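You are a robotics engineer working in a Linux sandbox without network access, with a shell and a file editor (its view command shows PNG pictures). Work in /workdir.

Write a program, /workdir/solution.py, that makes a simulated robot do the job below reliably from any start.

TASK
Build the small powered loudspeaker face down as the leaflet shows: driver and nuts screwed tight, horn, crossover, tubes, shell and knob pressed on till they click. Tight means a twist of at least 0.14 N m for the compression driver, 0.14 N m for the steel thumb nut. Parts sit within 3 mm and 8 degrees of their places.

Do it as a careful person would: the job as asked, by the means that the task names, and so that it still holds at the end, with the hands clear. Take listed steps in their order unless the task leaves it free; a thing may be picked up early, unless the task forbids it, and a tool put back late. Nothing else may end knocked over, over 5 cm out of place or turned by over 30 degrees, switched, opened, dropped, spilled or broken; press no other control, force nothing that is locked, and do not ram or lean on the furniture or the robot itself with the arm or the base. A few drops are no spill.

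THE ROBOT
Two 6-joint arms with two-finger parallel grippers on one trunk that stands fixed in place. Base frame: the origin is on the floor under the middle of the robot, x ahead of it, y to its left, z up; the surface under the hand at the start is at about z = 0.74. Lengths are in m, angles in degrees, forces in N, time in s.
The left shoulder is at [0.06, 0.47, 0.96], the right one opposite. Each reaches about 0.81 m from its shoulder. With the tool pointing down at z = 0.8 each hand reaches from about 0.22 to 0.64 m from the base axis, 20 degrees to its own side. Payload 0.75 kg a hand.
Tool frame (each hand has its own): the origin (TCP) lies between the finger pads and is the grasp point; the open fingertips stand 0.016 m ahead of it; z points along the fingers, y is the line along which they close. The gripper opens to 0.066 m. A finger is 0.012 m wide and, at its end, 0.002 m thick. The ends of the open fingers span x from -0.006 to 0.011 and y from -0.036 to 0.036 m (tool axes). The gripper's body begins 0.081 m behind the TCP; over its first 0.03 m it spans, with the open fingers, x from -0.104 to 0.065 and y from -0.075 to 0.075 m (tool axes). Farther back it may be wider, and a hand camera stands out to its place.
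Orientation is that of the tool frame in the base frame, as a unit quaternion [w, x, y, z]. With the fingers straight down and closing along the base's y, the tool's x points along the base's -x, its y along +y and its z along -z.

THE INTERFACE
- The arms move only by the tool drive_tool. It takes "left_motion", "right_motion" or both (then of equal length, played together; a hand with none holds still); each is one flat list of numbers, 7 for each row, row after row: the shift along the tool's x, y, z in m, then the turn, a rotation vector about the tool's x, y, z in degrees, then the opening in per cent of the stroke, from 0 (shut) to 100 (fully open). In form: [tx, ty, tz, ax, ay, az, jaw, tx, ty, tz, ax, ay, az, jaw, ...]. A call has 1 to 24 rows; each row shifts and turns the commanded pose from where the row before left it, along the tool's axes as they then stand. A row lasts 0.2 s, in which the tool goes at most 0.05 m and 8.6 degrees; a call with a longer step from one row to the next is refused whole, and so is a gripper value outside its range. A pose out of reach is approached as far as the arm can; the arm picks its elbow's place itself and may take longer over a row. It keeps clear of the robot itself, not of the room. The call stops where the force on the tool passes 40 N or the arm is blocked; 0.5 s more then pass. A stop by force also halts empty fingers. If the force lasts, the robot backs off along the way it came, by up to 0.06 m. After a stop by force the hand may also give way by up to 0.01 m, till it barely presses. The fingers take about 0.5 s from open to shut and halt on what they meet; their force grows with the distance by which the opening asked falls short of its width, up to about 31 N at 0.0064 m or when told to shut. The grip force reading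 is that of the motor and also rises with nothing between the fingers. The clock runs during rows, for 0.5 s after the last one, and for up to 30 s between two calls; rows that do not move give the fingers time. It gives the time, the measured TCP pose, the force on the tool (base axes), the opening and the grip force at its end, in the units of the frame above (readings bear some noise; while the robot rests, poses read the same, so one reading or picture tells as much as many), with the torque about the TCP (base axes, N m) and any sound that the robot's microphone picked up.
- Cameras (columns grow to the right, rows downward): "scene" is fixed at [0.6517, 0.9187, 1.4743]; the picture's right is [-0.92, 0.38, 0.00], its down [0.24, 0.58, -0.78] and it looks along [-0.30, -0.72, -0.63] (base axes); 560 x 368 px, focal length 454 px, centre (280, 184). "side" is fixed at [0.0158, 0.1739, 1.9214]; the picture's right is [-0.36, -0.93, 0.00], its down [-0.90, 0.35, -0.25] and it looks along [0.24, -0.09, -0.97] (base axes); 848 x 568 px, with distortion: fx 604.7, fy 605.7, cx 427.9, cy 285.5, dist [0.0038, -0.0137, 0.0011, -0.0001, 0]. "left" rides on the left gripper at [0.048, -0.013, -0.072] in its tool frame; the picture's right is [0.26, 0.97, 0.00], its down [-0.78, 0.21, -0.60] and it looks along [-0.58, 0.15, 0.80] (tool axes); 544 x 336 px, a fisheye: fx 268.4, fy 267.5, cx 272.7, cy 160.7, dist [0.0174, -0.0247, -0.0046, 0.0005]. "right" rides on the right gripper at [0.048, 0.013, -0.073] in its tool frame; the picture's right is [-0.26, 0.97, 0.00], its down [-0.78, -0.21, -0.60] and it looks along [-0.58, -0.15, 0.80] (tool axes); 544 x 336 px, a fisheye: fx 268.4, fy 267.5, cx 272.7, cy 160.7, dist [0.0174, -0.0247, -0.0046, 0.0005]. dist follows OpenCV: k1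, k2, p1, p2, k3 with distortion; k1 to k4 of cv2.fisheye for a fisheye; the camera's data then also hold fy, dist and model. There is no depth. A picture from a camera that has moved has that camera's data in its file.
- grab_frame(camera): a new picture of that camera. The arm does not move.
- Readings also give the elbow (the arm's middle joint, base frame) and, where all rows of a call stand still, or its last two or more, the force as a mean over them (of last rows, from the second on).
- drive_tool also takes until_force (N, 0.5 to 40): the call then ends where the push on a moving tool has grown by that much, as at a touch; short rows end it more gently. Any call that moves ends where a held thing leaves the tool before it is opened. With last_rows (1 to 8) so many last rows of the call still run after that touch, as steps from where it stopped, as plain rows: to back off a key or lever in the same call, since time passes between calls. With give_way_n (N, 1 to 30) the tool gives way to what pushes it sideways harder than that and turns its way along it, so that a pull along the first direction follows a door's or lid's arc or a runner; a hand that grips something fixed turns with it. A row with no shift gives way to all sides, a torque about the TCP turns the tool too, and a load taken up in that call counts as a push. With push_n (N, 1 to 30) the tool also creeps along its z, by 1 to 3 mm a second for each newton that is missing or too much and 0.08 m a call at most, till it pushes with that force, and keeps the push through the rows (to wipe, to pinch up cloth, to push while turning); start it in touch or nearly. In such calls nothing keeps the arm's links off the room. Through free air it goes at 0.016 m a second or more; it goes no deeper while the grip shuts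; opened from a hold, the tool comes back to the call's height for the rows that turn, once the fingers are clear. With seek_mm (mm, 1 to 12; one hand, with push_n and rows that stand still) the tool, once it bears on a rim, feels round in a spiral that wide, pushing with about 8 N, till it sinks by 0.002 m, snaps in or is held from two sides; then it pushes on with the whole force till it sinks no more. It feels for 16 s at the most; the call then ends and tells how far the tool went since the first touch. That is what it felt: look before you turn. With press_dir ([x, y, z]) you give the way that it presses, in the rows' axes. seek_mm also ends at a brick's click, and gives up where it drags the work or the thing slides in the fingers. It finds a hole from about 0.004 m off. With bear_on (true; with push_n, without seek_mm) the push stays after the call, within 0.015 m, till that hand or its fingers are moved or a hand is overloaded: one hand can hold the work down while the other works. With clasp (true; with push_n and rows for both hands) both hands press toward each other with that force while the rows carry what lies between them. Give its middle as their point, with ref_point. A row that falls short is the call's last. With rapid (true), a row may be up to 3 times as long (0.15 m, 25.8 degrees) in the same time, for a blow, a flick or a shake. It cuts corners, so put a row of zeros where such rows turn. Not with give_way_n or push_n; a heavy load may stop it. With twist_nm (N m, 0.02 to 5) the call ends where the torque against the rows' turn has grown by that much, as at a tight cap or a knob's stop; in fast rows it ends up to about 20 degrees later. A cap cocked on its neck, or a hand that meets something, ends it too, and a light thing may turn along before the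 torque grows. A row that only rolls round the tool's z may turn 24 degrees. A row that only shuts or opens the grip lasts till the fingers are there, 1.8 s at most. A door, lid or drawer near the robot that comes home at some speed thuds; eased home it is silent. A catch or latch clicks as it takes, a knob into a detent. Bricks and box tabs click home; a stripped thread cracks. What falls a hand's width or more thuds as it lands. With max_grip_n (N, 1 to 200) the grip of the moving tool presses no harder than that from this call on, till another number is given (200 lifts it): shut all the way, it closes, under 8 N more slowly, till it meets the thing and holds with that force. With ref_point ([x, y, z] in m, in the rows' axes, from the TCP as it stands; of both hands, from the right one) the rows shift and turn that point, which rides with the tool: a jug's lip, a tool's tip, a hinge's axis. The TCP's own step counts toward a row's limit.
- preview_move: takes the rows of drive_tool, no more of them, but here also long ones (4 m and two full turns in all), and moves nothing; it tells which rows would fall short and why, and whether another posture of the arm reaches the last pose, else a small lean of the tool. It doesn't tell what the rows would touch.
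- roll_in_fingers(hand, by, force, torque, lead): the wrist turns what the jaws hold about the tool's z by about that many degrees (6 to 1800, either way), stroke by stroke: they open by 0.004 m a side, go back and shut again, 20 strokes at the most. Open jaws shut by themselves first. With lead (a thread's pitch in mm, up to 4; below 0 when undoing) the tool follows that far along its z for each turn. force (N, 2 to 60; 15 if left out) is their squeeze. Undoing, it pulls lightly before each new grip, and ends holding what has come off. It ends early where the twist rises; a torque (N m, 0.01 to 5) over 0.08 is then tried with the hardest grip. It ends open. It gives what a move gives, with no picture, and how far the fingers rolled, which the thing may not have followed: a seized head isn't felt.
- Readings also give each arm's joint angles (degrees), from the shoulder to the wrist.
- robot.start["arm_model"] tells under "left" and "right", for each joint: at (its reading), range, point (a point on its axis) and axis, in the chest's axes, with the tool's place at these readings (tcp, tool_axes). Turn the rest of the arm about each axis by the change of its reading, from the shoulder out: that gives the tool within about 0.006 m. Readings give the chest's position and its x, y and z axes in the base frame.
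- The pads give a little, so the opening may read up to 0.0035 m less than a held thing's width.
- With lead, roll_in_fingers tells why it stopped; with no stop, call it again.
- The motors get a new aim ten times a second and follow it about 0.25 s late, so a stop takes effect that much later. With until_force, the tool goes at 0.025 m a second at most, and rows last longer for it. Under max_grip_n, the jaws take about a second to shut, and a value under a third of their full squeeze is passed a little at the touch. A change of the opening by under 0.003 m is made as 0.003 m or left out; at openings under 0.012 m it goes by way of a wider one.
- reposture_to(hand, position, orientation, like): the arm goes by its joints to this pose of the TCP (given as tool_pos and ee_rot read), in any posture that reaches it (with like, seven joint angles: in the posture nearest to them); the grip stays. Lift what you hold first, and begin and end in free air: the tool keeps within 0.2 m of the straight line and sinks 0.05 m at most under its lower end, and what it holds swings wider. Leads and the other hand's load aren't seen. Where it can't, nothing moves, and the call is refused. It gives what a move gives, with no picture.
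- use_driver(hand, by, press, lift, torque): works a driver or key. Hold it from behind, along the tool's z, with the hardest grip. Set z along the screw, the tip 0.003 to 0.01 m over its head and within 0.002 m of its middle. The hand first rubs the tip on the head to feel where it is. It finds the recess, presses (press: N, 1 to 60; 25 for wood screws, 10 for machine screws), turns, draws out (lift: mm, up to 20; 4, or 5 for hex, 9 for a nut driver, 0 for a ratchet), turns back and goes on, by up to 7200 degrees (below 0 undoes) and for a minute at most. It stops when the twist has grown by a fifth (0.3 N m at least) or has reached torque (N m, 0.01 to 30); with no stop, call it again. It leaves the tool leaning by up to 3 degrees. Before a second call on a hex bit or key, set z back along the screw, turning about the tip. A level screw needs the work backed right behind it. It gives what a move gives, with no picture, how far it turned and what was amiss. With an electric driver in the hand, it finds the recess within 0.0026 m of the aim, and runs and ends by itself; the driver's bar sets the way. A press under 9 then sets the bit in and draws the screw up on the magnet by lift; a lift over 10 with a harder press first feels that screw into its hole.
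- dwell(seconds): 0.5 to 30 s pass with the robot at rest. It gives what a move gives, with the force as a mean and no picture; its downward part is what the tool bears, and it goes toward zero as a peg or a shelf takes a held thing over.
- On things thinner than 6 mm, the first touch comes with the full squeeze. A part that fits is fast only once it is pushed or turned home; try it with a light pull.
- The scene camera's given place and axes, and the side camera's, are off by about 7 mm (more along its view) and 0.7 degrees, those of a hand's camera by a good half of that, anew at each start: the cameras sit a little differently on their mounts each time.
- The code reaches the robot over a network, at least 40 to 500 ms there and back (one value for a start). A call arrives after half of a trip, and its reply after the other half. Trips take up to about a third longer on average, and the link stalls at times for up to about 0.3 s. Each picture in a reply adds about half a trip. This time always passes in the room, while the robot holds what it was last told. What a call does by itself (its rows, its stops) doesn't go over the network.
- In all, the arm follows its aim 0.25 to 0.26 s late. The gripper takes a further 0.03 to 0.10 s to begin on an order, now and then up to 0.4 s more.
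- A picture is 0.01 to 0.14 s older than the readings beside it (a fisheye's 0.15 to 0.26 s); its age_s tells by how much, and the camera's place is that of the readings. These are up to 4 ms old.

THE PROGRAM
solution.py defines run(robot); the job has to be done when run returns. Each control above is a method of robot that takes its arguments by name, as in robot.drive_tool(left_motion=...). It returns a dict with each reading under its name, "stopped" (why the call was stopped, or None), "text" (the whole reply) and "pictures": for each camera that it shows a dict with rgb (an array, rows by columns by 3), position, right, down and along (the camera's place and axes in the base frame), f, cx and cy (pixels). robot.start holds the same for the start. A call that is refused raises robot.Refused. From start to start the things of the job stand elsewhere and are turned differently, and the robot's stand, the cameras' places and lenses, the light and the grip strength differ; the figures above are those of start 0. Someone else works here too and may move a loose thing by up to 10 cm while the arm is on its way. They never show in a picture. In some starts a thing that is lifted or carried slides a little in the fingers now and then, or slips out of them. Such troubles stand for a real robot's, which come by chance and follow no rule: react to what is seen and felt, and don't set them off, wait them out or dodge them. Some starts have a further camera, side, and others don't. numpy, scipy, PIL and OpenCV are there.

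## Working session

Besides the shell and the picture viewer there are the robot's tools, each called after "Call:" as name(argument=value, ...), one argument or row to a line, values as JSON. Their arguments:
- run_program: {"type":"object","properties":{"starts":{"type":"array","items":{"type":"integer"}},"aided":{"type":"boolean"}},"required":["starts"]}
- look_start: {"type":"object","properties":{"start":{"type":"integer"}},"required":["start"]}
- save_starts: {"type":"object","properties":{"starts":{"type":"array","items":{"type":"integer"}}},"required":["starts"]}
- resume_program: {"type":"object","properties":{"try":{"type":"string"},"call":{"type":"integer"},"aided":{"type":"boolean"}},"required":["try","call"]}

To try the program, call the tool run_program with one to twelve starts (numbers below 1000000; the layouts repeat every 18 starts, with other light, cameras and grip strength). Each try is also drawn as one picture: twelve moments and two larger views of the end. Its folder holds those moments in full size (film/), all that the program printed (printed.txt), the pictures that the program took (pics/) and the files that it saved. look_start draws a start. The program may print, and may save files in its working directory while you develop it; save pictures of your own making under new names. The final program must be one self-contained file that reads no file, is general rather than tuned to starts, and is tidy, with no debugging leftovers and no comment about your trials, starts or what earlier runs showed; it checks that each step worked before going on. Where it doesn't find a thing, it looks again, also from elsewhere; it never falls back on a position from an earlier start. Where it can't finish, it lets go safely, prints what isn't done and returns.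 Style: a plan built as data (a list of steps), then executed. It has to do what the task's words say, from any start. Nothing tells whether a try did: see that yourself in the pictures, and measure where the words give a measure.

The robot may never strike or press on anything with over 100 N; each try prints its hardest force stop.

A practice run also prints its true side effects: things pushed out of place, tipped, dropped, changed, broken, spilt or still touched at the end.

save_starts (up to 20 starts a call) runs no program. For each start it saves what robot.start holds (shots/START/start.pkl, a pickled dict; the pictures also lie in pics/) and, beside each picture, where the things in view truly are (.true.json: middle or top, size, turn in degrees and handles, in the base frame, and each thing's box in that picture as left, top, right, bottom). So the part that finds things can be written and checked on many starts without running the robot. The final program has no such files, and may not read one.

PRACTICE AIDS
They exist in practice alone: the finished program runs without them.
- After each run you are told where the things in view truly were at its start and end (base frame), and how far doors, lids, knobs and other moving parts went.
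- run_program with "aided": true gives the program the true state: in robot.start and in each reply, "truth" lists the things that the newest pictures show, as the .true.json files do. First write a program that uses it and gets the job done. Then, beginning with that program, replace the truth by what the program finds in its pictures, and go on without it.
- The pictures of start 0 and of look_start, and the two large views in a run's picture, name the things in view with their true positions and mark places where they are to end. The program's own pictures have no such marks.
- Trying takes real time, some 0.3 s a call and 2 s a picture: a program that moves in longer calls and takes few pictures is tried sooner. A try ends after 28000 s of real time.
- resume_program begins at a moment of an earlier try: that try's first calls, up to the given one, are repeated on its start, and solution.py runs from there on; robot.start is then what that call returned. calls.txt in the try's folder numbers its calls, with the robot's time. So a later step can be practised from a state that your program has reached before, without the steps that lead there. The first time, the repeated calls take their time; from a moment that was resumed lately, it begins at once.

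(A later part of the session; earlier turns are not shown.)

```bash
cd /workdir; cat src/m_worker.py
```

```text
# ---------------------------------------------------------------- moving parts

SWEPT = Shape().box("wood", 0, 0, 300, 220, 0, 5)


def ghosts_of(steps, baffle):
    return [(SHAPES[step.kind], baffle @ step.nominal()) for step in steps]


class Porter(Scout):
    """Takes things, carries them over the table and slides them."""

    def __init__(self, robot):
        super().__init__(robot)
        self.focus, self.doubted = np.array([0.4, 0, TABLE]), set()

    def check(self, arm, thing):
        """Looks, and gives up if the thing is not where it should be; twice in a row it is not doubted."""
        shown = self.eyes.look(arm).shows(thing.root())
        if 0 <= shown < POOR_MATCH and thing not in self.doubted:
            self.doubted.add(thing)
            raise Trouble(f"the {thing.kind} is not where it was")

    def reach_for(self, arm, thing, grip_of, opening):
        """Brings the open fingers round a thing, looking on the way."""
        self.focus = thing.pose()[:3, 3]
        arm.aim_jaws(opening)
        self.travel(arm, backed(grip_of(), 0.07))
        self.check(arm, thing)
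        self.go(arm, backed(grip_of(), 0.03), stride=0.02)
        self.check(arm, thing)
        self.go(arm, backed(grip_of(), 0.012), grip_of(), stride=0.012)
        arm.settle(grip_of(), 1.5 * MM, 2)
        self.doubted.discard(thing)

    def take(self, leg):
        arm, thing, handling = leg.arm, leg.thing, leg.handling
        thing.anchor = thing.anchor @ leg.twin
        self.reach_for(arm, thing, lambda: thing.pose() @ leg.grip, handling.opening())
        arm.grip(0)
        if abs(arm.opening - handling.width * MM) > 6 * MM:
            raise Trouble(f"the fingers did not close on the {thing.kind}")
        pad = np.array([2.5, 0, handling.depth]) * MM
        anchor = inverse(leg.grip)
        anchor[:3, 3] += (apply(inverse(arm.pose()) @ thing.pose() @ leg.grip, pad) - pad) * (1, 0, 1)
        thing.put(arm, anchor, spread_of((1, 0.5, 1), (1.2, 1.5, 1.2)), pad)
        arm.hold(thing, handling.mass)

    @staticmethod
    def hover(arm, goal, height):
        return lifted(goal, height) @ inverse(arm.held.local())

    @staticmethod
    def let_go(arm, parent, anchor, spread):
        arm.held.put(parent, anchor, spread)
        arm.hold(None)
        arm.grip(arm.opening + 13 * MM)

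    def withdraw(self, arm):
        self.go(arm, arm.kinematics.within(backed(arm.pose(), 0.045)), stride=0.015)
        return self.eyes.look(arm)

    def lay(self, arm, goal):
        self.travel(arm, self.hover(arm, goal, 0.03))
        self.eyes.look(arm)
        self.go(arm, self.hover(arm, goal, 4 * MM), stride=0.012)
        arm.press(2)
        self.let_go(arm, None, pose((*arm.held.pose()[:2, 3], goal[2, 3]), goal[:3, :3]), ON_TABLE)
        self.withdraw(arm)

    def carry(self, leg):
        self.take(leg)
        self.rise(leg.arm, 0.03)
        self.eyes.look(leg.arm)
        if not leg.last:
            self.lay(leg.arm, leg.goal)

    def drag(self, leg):
        self.take(leg)
        self.go(leg.arm, leg.goal @ leg.grip, stride=0.008)
        self.let_go(leg.arm, None, leg.goal, spread_of((6, 6, 0.2), (0.1, 0.1, 4)))
        self.focus = leg.goal[:3, 3]
        if self.withdraw(leg.arm).shows(leg.thing) < GOOD_MATCH:
            self.take_stock(self.focus)

    def put_aside(self, thing, step, baffle, ghosts):
        leg = self.planner.route(thing, baffle @ step.nominal(), step.rise * MM, ghosts)
        if leg:
            self.carry(leg)
        return bool(leg)

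    def restation(self, steps):
        """Slides the baffle to where the arms can do all that is left, after clearing its way."""
        baffle, stuck = self.part("baffle"), []
        while True:
            goal, in_way = self.planner.station(baffle, steps, stuck)
            shift = np.r_[(goal - baffle.pose())[:2, 3], wrap(yaw_of(goal) - yaw_of(baffle.pose()))]
            swept = [(SWEPT, place) for place in slid(baffle.pose(), np.outer(np.linspace(0, 1, 5), shift))]
            uses = {thing: step for step, (thing, _) in self.planner.share_out(steps, goal).items()}
            for thing in sorted(in_way, key=lambda t: -t.shape.size):
                step = uses.get(thing)
                if not step or not self.put_aside(thing, step, goal, swept + ghosts_of(steps[:steps.index(step)], goal)):
                    stuck.append(thing)
                    break
            else:
                break
        if norm(shift[:2]) > 0.005 or abs(shift[2]) > 5:
            relief = self.room.relief(baffle)
            takes = self.planner.takes(baffle, baffle.handling, relief)
            leg = self.planner.slide_to(baffle, baffle.handling, takes, goal, relief)
            if not leg:
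                raise Trouble("the baffle is out of reach")
            self.drag(leg)

    def make_ready(self, steps):
        """Moves those later parts that could not be brought any more once this step is done."""
        baffle = self.baffle.pose()
        ghosts, later = ghosts_of(steps[:1], baffle), [step for step in steps[1:] if HANDLING[step.kind].mass < 0.1]
        for step, (thing, cost) in self.planner.share_out(later, baffle, ghosts).items():
            if cost > 10:
                self.put_aside(thing, step, baffle, ghosts)

    def unblock(self, thing, steps):
        """Makes a way for a part that cannot be brought as things stand."""
        step, baffle = steps[0], self.baffle.pose()
        site = (baffle @ step.nominal())[None]
        if all(np.isinf(self.planner.holds(arm, thing.handling, site, step.rise * MM)).all() for arm in self.arms):
            return self.restation(steps)
        leg = self.planner.slide(thing)
        if leg:
            return self.drag(leg)
        others = [(norm((other.pose() - thing.pose())[:2, 3]) - other.shape.size / 2, later, other)
                  for later, (other, _) in self.planner.share_out(steps, baffle).items() if other is not thing]
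        for distance, later, other in sorted(others, key=lambda entry: entry[0]):
            if distance < 0.08 and self.put_aside(other, later, baffle, [(SWEPT, flat_pose(*thing.pose()[:2, 3], TABLE))]):
                return None
        raise Trouble(f"there is no way to bring the {thing.kind}")


# ---------------------------------------------------------------- joining parts

SEATED = spread_of(0.4, 0.4)
PUSHES = (8, 5, 4, 4, 4, 3, 3)
TRIES = 8


def misfit(thing, goal):
    """How far the underside of a part is from a goal, sideways and upward."""
    points = np.zeros((1, 3)) if thing.handling.turns == ROUND else outline_of(thing) * 0.7
    away = apply(thing.pose(), points) - apply(goal, points)
    return np.linalg.norm(away[:, :2], axis=1).max(), away[:, 2].mean()


class Fitter(Porter):
    """Carries out the steps of the plan."""

    def __init__(self, robot):
        super().__init__(robot)
        self.placed, self.sites, self.done, self.clicks_before = {}, {}, [], 0

    def clicks(self):
        return sum(arm.clicks for arm in self.arms)

    def align(self, arm, base, site, rise):
        """Brings the held part just over its site."""
        if norm((arm.held.pose() - base.pose() @ site)[:2, 3]) > 0.015:
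            self.travel(arm, self.hover(arm, base.pose() @ site, rise + 0.03))
            self.check(arm, base)
        for attempt in range(4):
            self.go(arm, self.hover(arm, base.pose() @ site, rise + 0.012), stride=0.012)
            self.check(arm, arm.held)
            self.go(arm, self.hover(arm, base.pose() @ site, rise + 0.002), stride=0.005)
            self.eyes.look(arm)
            log('  aligned?', rel(base.pose() @ site, arm.held.pose()))
            if misfit(arm.held, base.pose() @ site)[0] < (1.1 + 0.3 * attempt) * MM:
                break

    def push(self, arm):
        """Bears down harder and harder till there is a click or the fingers slide."""
        clicks, height = self.clicks(), None
        for force in PUSHES:
            reply = arm.bear_down(force)
            height = height or arm.pose()[2, 3]
            log('  pushed', arm.pushing, round(1e3 * (arm.pose()[2, 3] - height), 1))
            if self.clicks() > clicks or reply["stopped"] or arm.pose()[2, 3] < height - 4.5 * MM:
                break
        arm.ease()

    def seat(self, arm, step, site):
        """Lowers the held part on to its site and lets go of it there."""
        base, thing, stays = self.part(step.base), arm.held, step.thread.length * MM if step.thread else 0
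        for _ in range(6):
            self.align(arm, base, site, step.rise * MM)
            self.go(arm, self.hover(arm, base.pose() @ site, max((step.rise - 8) * MM, stays)), stride=0.003)
            arm.bear_down(2)
            self.baffle.may_slide(1.5, 0.7)
            thing.loosen(0.7, 3)
            self.eyes.look(arm)
            arm.ease()
            log('  entered?', rel(base.pose() @ site, thing.pose()))
            sideways, height = misfit(thing, base.pose() @ site)
            if height < (step.rise - 3) * MM and sideways < 4.5 * MM:
                break
            self.rise(arm, 0.012, 0.004)
            self.baffle.may_slide(1.5, 0.7)
            self.eyes.look(arm)
        else:
            raise Trouble(f"the {step.kind} does not go in")
        self.go(arm, self.hover(arm, base.pose() @ site, stays), stride=0.003)
        if step.click and step.click.in_grip:
            self.push(arm)
        else:
            arm.bear_down(3)
            arm.ease()
        self.baffle.may_slide(1.5, 0.7)
        self.placed[step], self.sites[step] = thing, site
        self.let_go(arm, base, lifted(site, stays), spread_of((1, 1, 2), (1.5, 1.5, 1)))
        self.withdraw(arm)

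    def bring(self, steps):
        step = steps[0]
        if step.kind == "shell":
            self.make_ready(steps)
        share = self.planner.share_out([later for later in steps if later.kind == step.kind], self.part("baffle").pose())
        if step not in share:
            raise Trouble(f"a {step.kind} is missing")
        thing = share[step][0]
        for _ in range(6):
            base = self.part(step.base).pose()
            if thing not in self.things:
                raise Trouble(f"the {step.kind} is not to be seen")
            leg = self.planner.route(thing, base @ step.local(), step.rise * MM)
            if not leg:
                self.unblock(thing, steps)
                continue
            self.carry(leg)
            if leg.last:
                self.focus = leg.goal[:3, 3]
                return self.seat(leg.arm, step, inverse(base) @ leg.goal)
        raise Trouble(f"the {step.kind} does not get to its site")

    def inspect(self, step, lowest, highest):
        """Makes sure that a part is on its site, within these heights; if it is not, it counts as loose again."""
        thing = self.placed[step]
        self.focus = thing.pose()[:3, 3]
        pictures = [arm.picture for arm in self.arms if arm.picture.fresh]
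        for _ in range(3):
            shown = max((picture.shows(thing, alone=True) for picture in pictures), default=-1)
            sideways, height = misfit(thing, thing.parent.pose() @ self.sites[step])
            log('  inspect', round(shown, 2), rel(thing.parent.pose() @ self.sites[step], thing.pose()))
            if shown > 0.4 and sideways < 3 * MM and lowest * MM < height < highest * MM:
                return
            thing.loosen(2, 2)
            pictures += self.view(self.focus, 0.18, unlike=pictures)
        self.take_back(step)
        raise Trouble(f"the {step.kind} is not on its site")

    def take_back(self, step):
        thing = self.placed.pop(step)
        thing.put(None, thing.pose(), spread_of(2, 3))

    def press_on(self, step):
        """Presses a part that stands on its site with the fingertips till it clicks."""
        thing, clicks = self.placed[step], self.clicks()
        for point in step.click.points:
            point = apply(thing.pose(), np.array(point) * MM)
            tool, cost, arm = min(((*self.planner.poke(arm, point, step.click.rim * MM), arm) for arm in self.arms),
                                  key=lambda option: option[1])
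            if np.isfinite(cost) and self.clicks() == clicks:
                tool = inverse(thing.pose()) @ tool
                arm.aim_jaws(0)
                self.travel(arm, lifted(thing.pose() @ tool, 0.03))
                self.eyes.look(arm)
                self.go(arm, lifted(thing.pose() @ tool, 8 * MM), stride=0.01)
                self.go(arm, thing.pose() @ tool, stride=0.004)
                self.push(arm)
                self.baffle.may_slide(1.5, 0.7)
                self.rise(arm, 0.04)
                arm.grip(STROKE)
                self.eyes.look(arm)

    def screw(self, step):
        """Turns a part down in quick strokes with a light grip, then tight in slow ones with the full grip."""
        thing, thread = self.placed[step], step.thread
        arm, yaw, span = self.planner.stroke(thing)
        if span < 50:
            self.restation(PLAN[PLAN.index(step):])
            raise Trouble(f"the hand has no room to turn the {thing.kind}")
        opening, total, stops, slow = thing.handling.opening(TURNING_SPARE), 0.0, 0, 0
        self.reach_for(arm, thing, lambda: upright_grip(thing, yaw), opening)
        while stops < 3:
            if total > 360 * thread.turns + 900:
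                raise Trouble(f"the {thing.kind} does not get tight")
            slow = max(slow, total > 360 * thread.turns + 200)
            arm.grip(0, 200 if slow else 17)
            if abs(arm.opening - thing.handling.width * MM) > 5 * MM:
                raise Trouble(f"the fingers did not close on the {thing.kind}")
            reply, rolled = arm.roll(48, 2, twist_nm=1.7 * thread.twist) if slow else arm.roll(span, 16, twist_nm=0.1)
            tight = "torque" in (reply["stopped"] or "")
            total, stops, slow = total + rolled, (stops + 1) * tight, 3 if tight else max(slow - 1, 0)
            sunk = min(rolled / 360 / thread.turns * thread.length * MM, thing.local()[2, 3] - step.site[2] * MM)
            thing.anchor = lifted(thing.anchor, -sunk)
            log('  rolled', round(rolled), round(total), stops, rel(self.sites[step], thing.local()))
            arm.grip(opening)
            self.baffle.may_slide(0.7, 0.3)
            thing.loosen((0, 0, 0.5), 0)
            if stops < 3:
                arm.roll(-rolled, 23, rest=2)
                self.eyes.look(arm)
                arm.settle(upright_grip(thing, yaw), MM, 3)
        self.withdraw(arm)

    def fit(self, steps):
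        """Does the first of the steps, or what is left of it."""
        step = steps[0]
        if step not in self.placed:
            self.clicks_before = self.clicks()
            self.bring(steps)
        thing = self.placed[step]
        if step.thread:
            self.inspect(step, -2, step.thread.length + 3)
            self.screw(step)
        if step.click and self.clicks() == self.clicks_before:
            self.inspect(step, -2, 4)
            self.press_on(step)
            if self.clicks() == self.clicks_before:
                self.take_back(step)
                if thing.handling.length:
                    thing.anchor = thing.anchor @ thing.handling.ends[1]
                    thing.handling = replace(thing.handling, keyed=True)
                raise Trouble(f"the {step.kind} does not click")
        if not step.click:
            self.inspect(step, -2, 2)
        thing.put(thing.parent, self.sites[step], SEATED)
        self.done.append(step)

    def release(self):
        """Gets both hands empty and up in the air."""
        for arm in self.arms:
            arm.ease()
            if arm.has_lost():
                thing = arm.held
                self.focus = np.r_[thing.pose()[:2, 3], TABLE]
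                thing.put(None, thing.pose(), ON_TABLE)
                arm.hold(None)
                self.strike_off(thing)
            elif arm.held and not arm.load:
                self.let_go(arm, None, arm.held.pose(), spread_of((6, 6, 0.2), (0.1, 0.1, 4)))
            elif arm.held:
                self.rise(arm, 0.03)
                self.eyes.look(arm)
                self.lay(arm, self.planner.set_down(arm))
                self.focus = np.r_[arm.pose()[:2, 3], TABLE]
            if arm.pose()[2, 3] < 0.92:
                if arm.jaw == 0:
                    arm.grip(arm.opening + 13 * MM)
                self.go(arm, arm.kinematics.within(backed(arm.pose(), 0.03)), stride=0.015)
                self.rise(arm, max(0.92 - arm.pose()[2, 3], 0.01), 0.03)

    def persist(self, action, steps):
        """Tries an action till it works, taking stock after each failure."""
        for attempt in range(TRIES):
            try:
                if attempt:
                    self.release()
                    self.take_stock(self.focus)
                return action(steps)
            except Trouble as trouble:
                print(f"{steps[0].name}: {trouble}")
                log('TROUBLE', steps[0].name, trouble)
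        raise Trouble(f"the {steps[0].name} could not be fitted")


def run(robot):
    fitter = Fitter(robot)
    try:
        fitter.take_over()
        fitter.persist(fitter.restation, PLAN)
        for index in range(len(PLAN)):
            fitter.persist(fitter.fit, PLAN[index:])
    except (Trouble, robot.Refused) as trouble:
        print(f"Giving up: {trouble}")
    try:
        fitter.release()
        for arm in fitter.arms:
            fitter.park(arm)
    except (Trouble, robot.Refused) as trouble:
        print(f"The hands could not be cleared: {trouble}")
    left = [step.name for step in PLAN if step not in fitter.done]
    print("Not done: " + ", ".join(left) if left else "The loudspeaker is built.")
```

```bash
cd /workdir; cat src/l_mover.py src/k_plan.py src/h_eyes.py src/f_belief.py
```

```text
# ---------------------------------------------------------------- getting about

ON_TABLE = spread_of((2, 2, 0.2), (0.1, 0.1, 2))
JUST_FOUND = spread_of((3, 3, 0.2), (0.1, 0.1, 3))
CONVINCING, FURTHEST = 1.1, 0.78
SURVEY = ((0.55, 0.05), (0.3, 0.03), (0.3, 0.28), (0.36, 0.52), (0.58, 0.55), (0.58, 0.3))


class Mover:
    """Moves the hands through the room, one at a time, and looks with them."""

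    def __init__(self, robot):
        self.belief, self.things = Belief(), []
        self.arms = [Arm(robot, self.belief, hand) for hand in ("left", "right")]
        self.eyes, self.room = Eyes(robot, self.belief, self.things), Room(self.things)
        self.planner = Planner(self.arms, self.room)

    def go(self, arm, *tools, stride=0.04):
        reply = arm.move(*tools, stride=stride, rest=2)
        if arm.has_lost():
            raise Trouble(f"the {arm.held.kind} slipped out of the fingers")
        if reply["stopped"]:
            raise Trouble(f"the arm was stopped: {reply['stopped']}")

    def rise(self, arm, height, stride=0.015):
        self.go(arm, arm.kinematics.within(lifted(arm.pose(), height)), stride=stride)

    def fly(self, arm, tool):
        """Goes up, over and down to a pose, as low as the things on the way allow."""
        cloud, relief = hand_cloud(arm, max(arm.opening, arm.jaw / 100 * STROKE)), self.room.relief(arm.held)
        if arm.held:
            cloud = np.vstack([cloud, apply(arm.held.local(), arm.held.shape.skin(10 * MM))])
        ends = arm.pose(), tool
        for height in min(end[2, 3] for end in ends) + np.arange(0, 0.36, 0.015):
            above = [arm.kinematics.within(lifted(end, max(height - end[2, 3], 0))) for end in ends]
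            start = arm.joints_for(above[0])
            way = [arm.pose(q=q) for q in (start, *arm.path_to(above[1], start, 0.02))]
            if relief.clearance(way, cloud, 20 * MM).min() > 18 * MM:
                corners = [corner for corner, end in zip(above, ends) if corner[2, 3] > end[2, 3] + 2 * MM]
                return self.go(arm, *corners, tool)
        raise Trouble("there is no free way for the hand")

    def park(self, arm):
        home = pose(arm.kinematics.shoulder + (0.27, -0.03 * arm.side, 0.08), DOWN)
        if arm.miss(home)[0] > 0.06:
            self.fly(arm, home)

    def travel(self, arm, tool):
        for other in self.arms:
            if other is not arm:
                self.park(other)
        self.fly(arm, tool)

    def view(self, point, distance, arms=None, unlike=()):
        """Looks at a point with the arm that is best placed for it, otherwise than in some earlier pictures."""
        lines = [unit(point - picture.pose[:3, 3]) for picture in unlike]
        options = [(*self.planner.viewpoint(arm, point, distance, lines), arm) for arm in arms or self.arms]
        tool, cost, arm = min(options, key=lambda option: option[1])
        if not np.isfinite(cost):
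            return []
        arm.aim_jaws(STROKE)
        self.travel(arm, tool)
        return [self.eyes.look(arm)]

    def view_round(self, point, distances, arms=None):
        pictures = []
        for distance in distances:
            pictures += self.view(point, distance, arms, pictures)
        return pictures

    def scan(self, distance, shift=0.0):
        return [picture for arm in self.arms for x, y in SURVEY
                for picture in self.view(np.array([x + shift, arm.side * (y + shift), TABLE]), distance, [arm])]


# ---------------------------------------------------------------- keeping track

def rests_of(thing, fallen):
    """The ways in which a thing may rest, each with its distinct yaws."""
    handling = thing.handling
    rests = [(np.eye(4), [0] if handling.turns == ROUND else range(0, 360 // handling.turns, 5))]
    if handling.length or handling.turns == ROUND and fallen:
        rests.append((resting(thing.shape, 90), range(0, 180 if handling.length else 360, 12)))
    if handling.turns == ROUND and fallen and not handling.length:
        rests.append((resting(thing.shape, 180), [0]))
    return rests


class Scout(Mover):
    """Finds the parts, and finds them again when they are not where they were."""

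    def __init__(self, robot):
        super().__init__(robot)
        self.missing = [Thing(self.belief, kind, HANDLING[kind]) for kind in ("baffle", *(step.kind for step in PLAN))]
        self.baffle, self.start = self.missing[0], robot.start

    def part(self, kind):
        for thing in self.things:
            if thing.kind == kind:
                return thing
        raise Trouble(f"the {kind} is not to be seen")

    def strike_off(self, root):
        for thing in [thing for thing in self.things if thing.root() is root]:
            self.things.remove(thing)
            self.missing.append(thing)

    def enter(self, root, place, spread):
        root.put(None, place, spread)
        root.handling = HANDLING[root.kind]
        for thing in [thing for thing in self.missing if thing.root() is root]:
            self.missing.remove(thing)
            self.things.append(thing)
        log('found', root.kind, fmt(place))

    def find_baffle(self, pictures):
        """Finds the baffle in single pictures, which needs no good knowledge of the arms."""
        bodies, rest = [(self.baffle.shape, np.eye(4))], (np.eye(4), range(0, 360, 9))
        guesses = [(*guess, picture) for picture in pictures for guess in Survey([picture], []).guesses(bodies, rest)[:1]]
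        guesses.sort(key=lambda guess: -guess[0])
        before = self.belief.state()
        for _, place, first in guesses[:4]:
            self.enter(self.baffle, place, spread_of((30, 30, 0.2), (0.1, 0.1, 6)))
            best = sorted((guess[2] for guess in guesses), key=lambda picture: picture is not first)
            self.eyes.review(best)
            if all(any(p.arm is arm and p.shows(self.baffle) > GOOD_MATCH for p in best) for arm in self.arms):
                self.eyes.review([picture for picture in pictures if picture not in best])
                return
            self.strike_off(self.baffle)
            self.belief.restore(before)

    def candidates(self, survey, root, fallen, count):
        """Poses in which the survey shows a missing thing, the most convincing first."""
        bodies = [(t.shape, inverse(root.pose()) @ t.pose()) for t in self.missing if t.root() is root]
        heights, guesses = Relief([(thing.shape, thing.pose()) for thing in self.things]).heights, []
        floors = cv2.morphologyEx(heights, cv2.MORPH_CLOSE, disc(0.012))[cells_of(PLOTS)] - TABLE
        for floor in (0, 0.02, 0.095) if fallen and root.shape.size < 0.3 else (0,):
            allowed = (np.abs(floors - floor) < (0.008 if root.shape.size < 0.1 else 0.03)) & (PLOTS[..., 0] < FURTHEST)
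            guesses += [guess for rest in rests_of(root, fallen) for guess in survey.guesses(bodies, rest, floor, allowed)]
        guesses.sort(key=lambda guess: -guess[0])
        results = []
        for _, place in [guess for guess in guesses[:count + 3] if guess[0] > 0.75 * guesses[0][0]]:
            support, place = survey.confirm(bodies, place)
            for yaw in (0, 180)[:1 + (root.handling.turns == 1)] if support > 0.25 else ():
                support, twin = survey.confirm(bodies, place @ flat_pose(0, 0, 0, yaw))
                results.append((support + survey.score(bodies, twin), twin))
                log('  candidate', root.kind, round(results[-1][0] - support, 2), round(support, 2), fmt(twin))
        return [place for merit, place in sorted(results, key=lambda result: -result[0]) if merit > CONVINCING]

    def find_missing(self, pictures, fallen=False, least=0.0):
        """Looks in some pictures for the missing things that have at least some size."""
        roots = sorted((t for t in self.missing if not t.parent and t.shape.size > least), key=lambda t: -t.shape.size)
        survey = Survey(pictures, self.things) if roots else None
        for kind in dict.fromkeys(root.kind for root in roots):
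            wanted, taken = [root for root in roots if root.kind == kind], []
            for place in self.candidates(survey, wanted[0], fallen, len(wanted)):
                corners = apply(place, SHAPES[kind].corners)
                if wanted and all(norm(corners.mean(0) - other) > 0.02 for other in taken):
                    taken.append(corners.mean(0))
                    self.enter(wanted.pop(), place, JUST_FOUND if corners[:, 2].min() < TABLE + 0.01 else spread_of(3, 6))

    def weed(self, pictures):
        """Strikes off the things that the pictures should show and do not."""
        for root in [thing for thing in self.things if not thing.parent]:
            shown = sorted(picture.shows(root) for picture in pictures if picture.shows(root) >= 0)
            if shown and np.mean(shown[-2:]) < 0.42:
                log('struck off', root.kind, shown)
                self.strike_off(root)

    def take_over(self):
        """Finds the table, the parts and the errors of the arms."""
        pictures = [self.eyes.snap(arm, self.start) for arm in self.arms]
        for picture in pictures:
            self.eyes.find_seat(picture.arm, picture)
        self.eyes.review(pictures)
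        for attempt, (distance, shift) in enumerate(((0.39, 0), (0.29, 0.02), (0.37, 0.05), (0.33, -0.04))):
            latest = self.scan(distance, shift)
            self.weed(latest)
            pictures += latest
            if self.baffle in self.missing:
                self.find_baffle(pictures)
            if self.baffle in self.things and self.missing:
                self.find_missing(pictures, least=0.07)
                self.belief.relax()
                self.eyes.review(pictures)
                self.find_missing(pictures, attempt > 1)
            if self.baffle in self.things:
                Survey(pictures, self.things).chart(self.room)
            if attempt and not self.missing:
                break
        for arm in self.arms:
            self.view_round(self.part("baffle").pose()[:3, 3] + (-0.05, 0.1 * arm.side, 0), (0.24, 0.2), [arm])

    def take_stock(self, point):
        """Looks round a point, and further off if that does not show all that has moved or is missing."""
        pictures = self.view_round(point, (0.28, 0.24, 0.22))
        for distance, shift in ((0, 0), (0.33, 0), (0.27, 0.04)):
            if distance:
                pictures += self.scan(distance, shift)
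            self.weed(pictures)
            if self.missing:
                known = list(self.things)
                self.find_missing(pictures, True)
                for thing in [thing for thing in self.things if thing not in known and not thing.parent]:
                    for picture in pictures:
                        picture.seen = {t: edges for t, edges in picture.seen.items() if t.root() is not thing}
                    pictures += self.view_round(thing.pose()[:3, 3], (0.22, 0.2))
            if not self.missing:
                return
# ---------------------------------------------------------------- the plan

@dataclass(frozen=True)
class Thread:
    """A screwed joint: the twist asked for in N m, its length in mm and about how many turns that takes."""
    twist: float
    length: float
    turns: float


@dataclass(frozen=True)
class Click:
    """A pressed joint: it is pushed in the grip if that can do it, else with the fingertips round these points."""
    points: tuple
    rim: float = 0.0
    in_grip: bool = True


@dataclass(frozen=True)
class Step:
    """A part goes to a site on another part, in mm; it first meets that part when it is rise above the site."""
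    name: str
    kind: str
    base: str
    site: tuple
    rise: float
    thread: Thread = None
    click: Click = None

    def local(self):
        return pose(np.array(self.site) * MM)

    def nominal(self):
        """The site in the baffle's frame."""
        below = [step for step in PLAN if step.kind == self.base]
        return below[0].nominal() @ self.local() if below else self.local()


NUT_THREAD = Thread(twist=0.14, length=5.3, turns=6.2)
TUBE_CLICK = Click(((0, 0, 55),), rim=12)
PLAN = [
    Step("woofer", "woofer", "baffle", (-68, 0, 20), 18),
    Step("first woofer nut", "nut", "baffle", (-118, -50, 24), 14, NUT_THREAD),
    Step("second woofer nut", "nut", "baffle", (-18, 50, 24), 14, NUT_THREAD),
    Step("crossover", "crossover", "baffle", (24, 0, 25.2), 8.3, click=Click(((0, 0, 20),))),
    Step("horn", "horn", "baffle", (88, 0, 20), 7, click=Click(((0, 0, 45),), rim=10)),
    Step("compression driver", "driver", "horn", (0, 0, 36), 9, Thread(twist=0.14, length=4, turns=3)),
    Step("first port tube", "tube", "baffle", (100, 64, 20), 7, click=TUBE_CLICK),
    Step("second port tube", "tube", "baffle", (100, -64, 20), 7, click=TUBE_CLICK),
    Step("rear shell", "shell", "baffle", (0, 0, 20), 8, click=Click(((-72, 20, 93), (72, -20, 93)), in_grip=False)),
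    Step("amplifier plate", "amplifier", "shell", (0, 0, 82), 17),
    Step("first plate nut", "nut", "shell", (-77, 0, 97), 13, NUT_THREAD),
    Step("second plate nut", "nut", "shell", (77, 0, 97), 13, NUT_THREAD),
    Step("volume knob", "knob", "amplifier", (36.3, 26.3, 16.3), 9.5, click=Click(((0, 0, 17),))),
]
# ---------------------------------------------------------------- looking

POOR_MATCH, GOOD_MATCH = 0.33, 0.5
CREEP_IN_HAND, CREEP_ON_TABLE = ((0.5, 0.1, 0.5), (0.2, 0.8, 0.2)), ((0.1, 0.1, 0), (0, 0, 0.05))


class HandPicture(Picture):
    """A picture of a hand camera, with the arm's reading and the edges that things should show in it."""

    def __init__(self, arm, reply):
        super().__init__(reply["pictures"][arm.hand])
        self.arm, self.reading, self.fingers, self.seen = arm, arm.reply, [], {}

    @property
    def fresh(self):
        return self.reading is self.arm.reply

    def shows(self, thing, alone=False):
        """Share of the edges of a thing and of the parts on it that are there; -1 if too few are in view."""
        edges = [e for t, e in self.seen.items() if thing is (t if alone else t.root())]
        weight = sum(e.weight.sum() for e in edges)
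        return sum(e.support() * e.weight.sum() for e in edges) / weight if weight > 8 else -1.0


class Eyes:
    """Takes pictures with the hand cameras and fits the belief to them."""

    def __init__(self, robot, belief, things):
        self.robot, self.belief, self.things = robot, belief, things

    def snap(self, arm, reply=None):
        """The hand camera's picture in a reply, or a new one."""
        arm.picture = HandPicture(arm, reply or self.robot.grab_frame(camera=arm.hand))
        return arm.picture

    @staticmethod
    def fingers(arm, values=None):
        tool = inverse(arm.camera_seat(values))
        apart = pose((0, arm.opening / 2, 0))
        return [(FINGER, tool @ apart), (FINGER, tool @ MIRROR @ apart)]

    def in_view(self, arm, picture):
        camera = inverse(arm.camera())
        return [t for t in self.things if picture.sees(picture.project(apply(camera @ t.pose(), t.shape.corners))).any()]

    def fitter(self, arm, picture, group, others=(), looser=np.zeros(6)):
        """A fit of a group of things, or of the fingers if it is empty, and the values that it works on."""
        slot = np.unique([*arm.seat, *(i for thing in group for i in (*thing.slots(), *arm.slots()))])
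        cov = self.belief.cov[np.ix_(slot, slot)]
        if group:
            own = np.searchsorted(slot, group[0].root().slot)
            cov[own, own] += looser ** 2
        camera = inverse(arm.camera())
        hiding = [(t.shape, camera @ t.pose()) for t in others] + (self.fingers(arm) if group else [])

        def scene_of(step):
            values = self.belief.mean.copy()
            values[slot] += step
            view = inverse(arm.camera(values))
            bodies = [(t.shape, view @ t.pose(values)) for t in group] or self.fingers(arm, values)
            return [(picture, bodies, hiding, "table")]

        return slot, Fit(scene_of, cov)

    def find_seat(self, arm, picture):
        """Finds from the fingers how the camera sits on the hand."""
        slot, fit = self.fitter(arm, picture, [])
        results = []
        for offset in np.vstack([np.zeros(3), 4 * MM * np.eye(3), -4 * MM * np.eye(3)]):
            fit.x = np.linalg.solve(fit.root, np.r_[offset, 0, 0, 0])
            results.append((fit.refine((20, 10, 4, 2)).support(), fit.values, fit.cov))
        self.belief.revise(slot, *max(results, key=lambda result: result[0])[1:])

    def match(self, arm, picture, group, others, insist):
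        """Fits a rigid group of things; if told to insist, also further off than they were thought to be."""
        slot, fit = self.fitter(arm, picture, group, others)
        if not fit.settle():
            return {}
        if insist and fit.support() < GOOD_MATCH and fit.weight() > 15:
            root = group[0].root()
            looser = spread_of(4, 8) if root.parent else spread_of((9, 9, 0), (0, 0, 5))
            _, wider = self.fitter(arm, picture, group, others, looser)
            if wider.settle() and wider.support() > max(POOR_MATCH, fit.support()) + 0.1:
                self.belief.loosen(root.slot, looser)
                fit = wider
        if fit.support() > POOR_MATCH:
            self.belief.revise(slot, fit.values, fit.cov)
        return {thing: edges for thing, edges in zip(group, fit.edges) if edges.weight.sum() > 5}

    def absorb(self, arm, picture):
        """Fits the belief to a picture."""
        things, eye, groups, seen = self.in_view(arm, picture), arm.camera()[:3, 3], {}, {}
        for thing in things:
            groups.setdefault(thing.root(), []).append(thing)
        distance = {root: np.linalg.norm(apply(root.pose(), root.shape.corners) - eye, axis=1).min() for root in groups}
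        size = {root: root.shape.size / distance[root] for root in groups}
        for rank, root in enumerate(sorted(groups, key=lambda root: (root is not arm.held, -size[root]))):
            if rank < 2 or distance[root] < 0.3 or rank < 6 and distance[root] < 0.45:
                root.loosen(*(CREEP_IN_HAND if root is arm.held else CREEP_ON_TABLE))
                others = [thing for thing in things if thing.root() is not root]
                seen.update(self.match(arm, picture, groups[root], others, distance[root] < 0.25))
        picture.pose, picture.fingers, picture.seen = arm.camera(), self.fingers(arm), seen
        return picture

    def look(self, arm):
        return self.absorb(arm, self.snap(arm))

    def review(self, pictures):
        """Fits the belief to earlier pictures."""
        for picture in pictures:
            now = picture.arm.reply
            picture.arm.note(picture.reading)
            self.absorb(picture.arm, picture)
            picture.arm.note(now)
# ---------------------------------------------------------------- belief

TABLE = 0.74


def spread_of(shift, degrees):
    return np.r_[np.broadcast_to(shift, 3) * MM, np.radians(np.broadcast_to(degrees, 3))]


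class Belief:
    """One normal distribution over the errors of both arms and of the poses of all things."""

    def __init__(self):
        self.mean, self.cov, self.prior = np.zeros(0), np.zeros((0, 0)), np.zeros(0)

    def state(self):
        return self.mean.copy(), self.cov.copy()

    def restore(self, state):
        self.mean, self.cov = (array.copy() for array in state)

    def relax(self):
        """Takes back some of the doubt that there was at first."""
        self.cov = 0.95 * self.cov + 0.05 * np.diag(self.prior ** 2)

    def add(self, spread):
        slot = np.arange(len(spread)) + len(self.mean)
        self.mean, self.cov = np.pad(self.mean, (0, len(slot))), np.pad(self.cov, (0, len(slot)))
        self.prior = np.r_[self.prior, spread]
        self.loosen(slot, spread)
        return slot

    def loosen(self, slot, spread, keep=1.0):
        self.mean[slot] *= keep
        self.cov[slot] *= keep
        self.cov[:, slot] *= keep
        self.cov[slot, slot] += np.square(spread) + 1e-12

    def revise(self, slot, step, cov):
        """Takes over a better estimate of some values, and what follows from it for the others."""
        before = self.cov[np.ix_(slot, slot)]
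        gain = np.linalg.solve(before, self.cov[slot]).T
        self.mean = self.mean + gain @ step
        self.cov = self.cov + gain @ (cov - before) @ gain.T
        self.cov = (self.cov + self.cov.T) / 2 + 1e-14 * np.eye(len(self.mean))


class Thing:
    """A part that rests on the table or rides on a hand or on another part."""

    def __init__(self, belief, kind, handling):
        self.belief, self.kind, self.handling = belief, kind, handling
        self.slot = belief.add(spread_of((10, 10, 0), (0, 0, 4)))
        self.put(None, np.eye(4), np.zeros(6))

    @property
    def shape(self):
        return SHAPES[self.kind]

    def put(self, parent, anchor, spread, pivot=None):
        """Starts a new estimate of its pose in the parent's frame; it may be off by turns about the pivot."""
        self.parent, self.anchor, self.pivot = parent, anchor, anchor[:3, 3] if pivot is None else np.array(pivot)
        self.belief.loosen(self.slot, spread, keep=0.0)

    def local(self, values=None):
        step = (self.belief.mean if values is None else values)[self.slot]
        rotation = turn(step[3:])
        return pose(step[:3] + self.pivot - rotation @ self.pivot, rotation) @ self.anchor

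    def pose(self, values=None):
        return self.parent.pose(values) @ self.local(values) if self.parent else self.local(values)

    def slots(self):
        return [*self.slot, *(self.parent.slots() if self.parent else ())]

    def root(self):
        return self.parent.root() if isinstance(self.parent, Thing) else self

    def loosen(self, shift, degrees):
        self.belief.loosen(self.slot, spread_of(shift, degrees))

    def may_slide(self, shift, degrees):
        self.loosen((shift, shift, 0), (0, 0, degrees))
```

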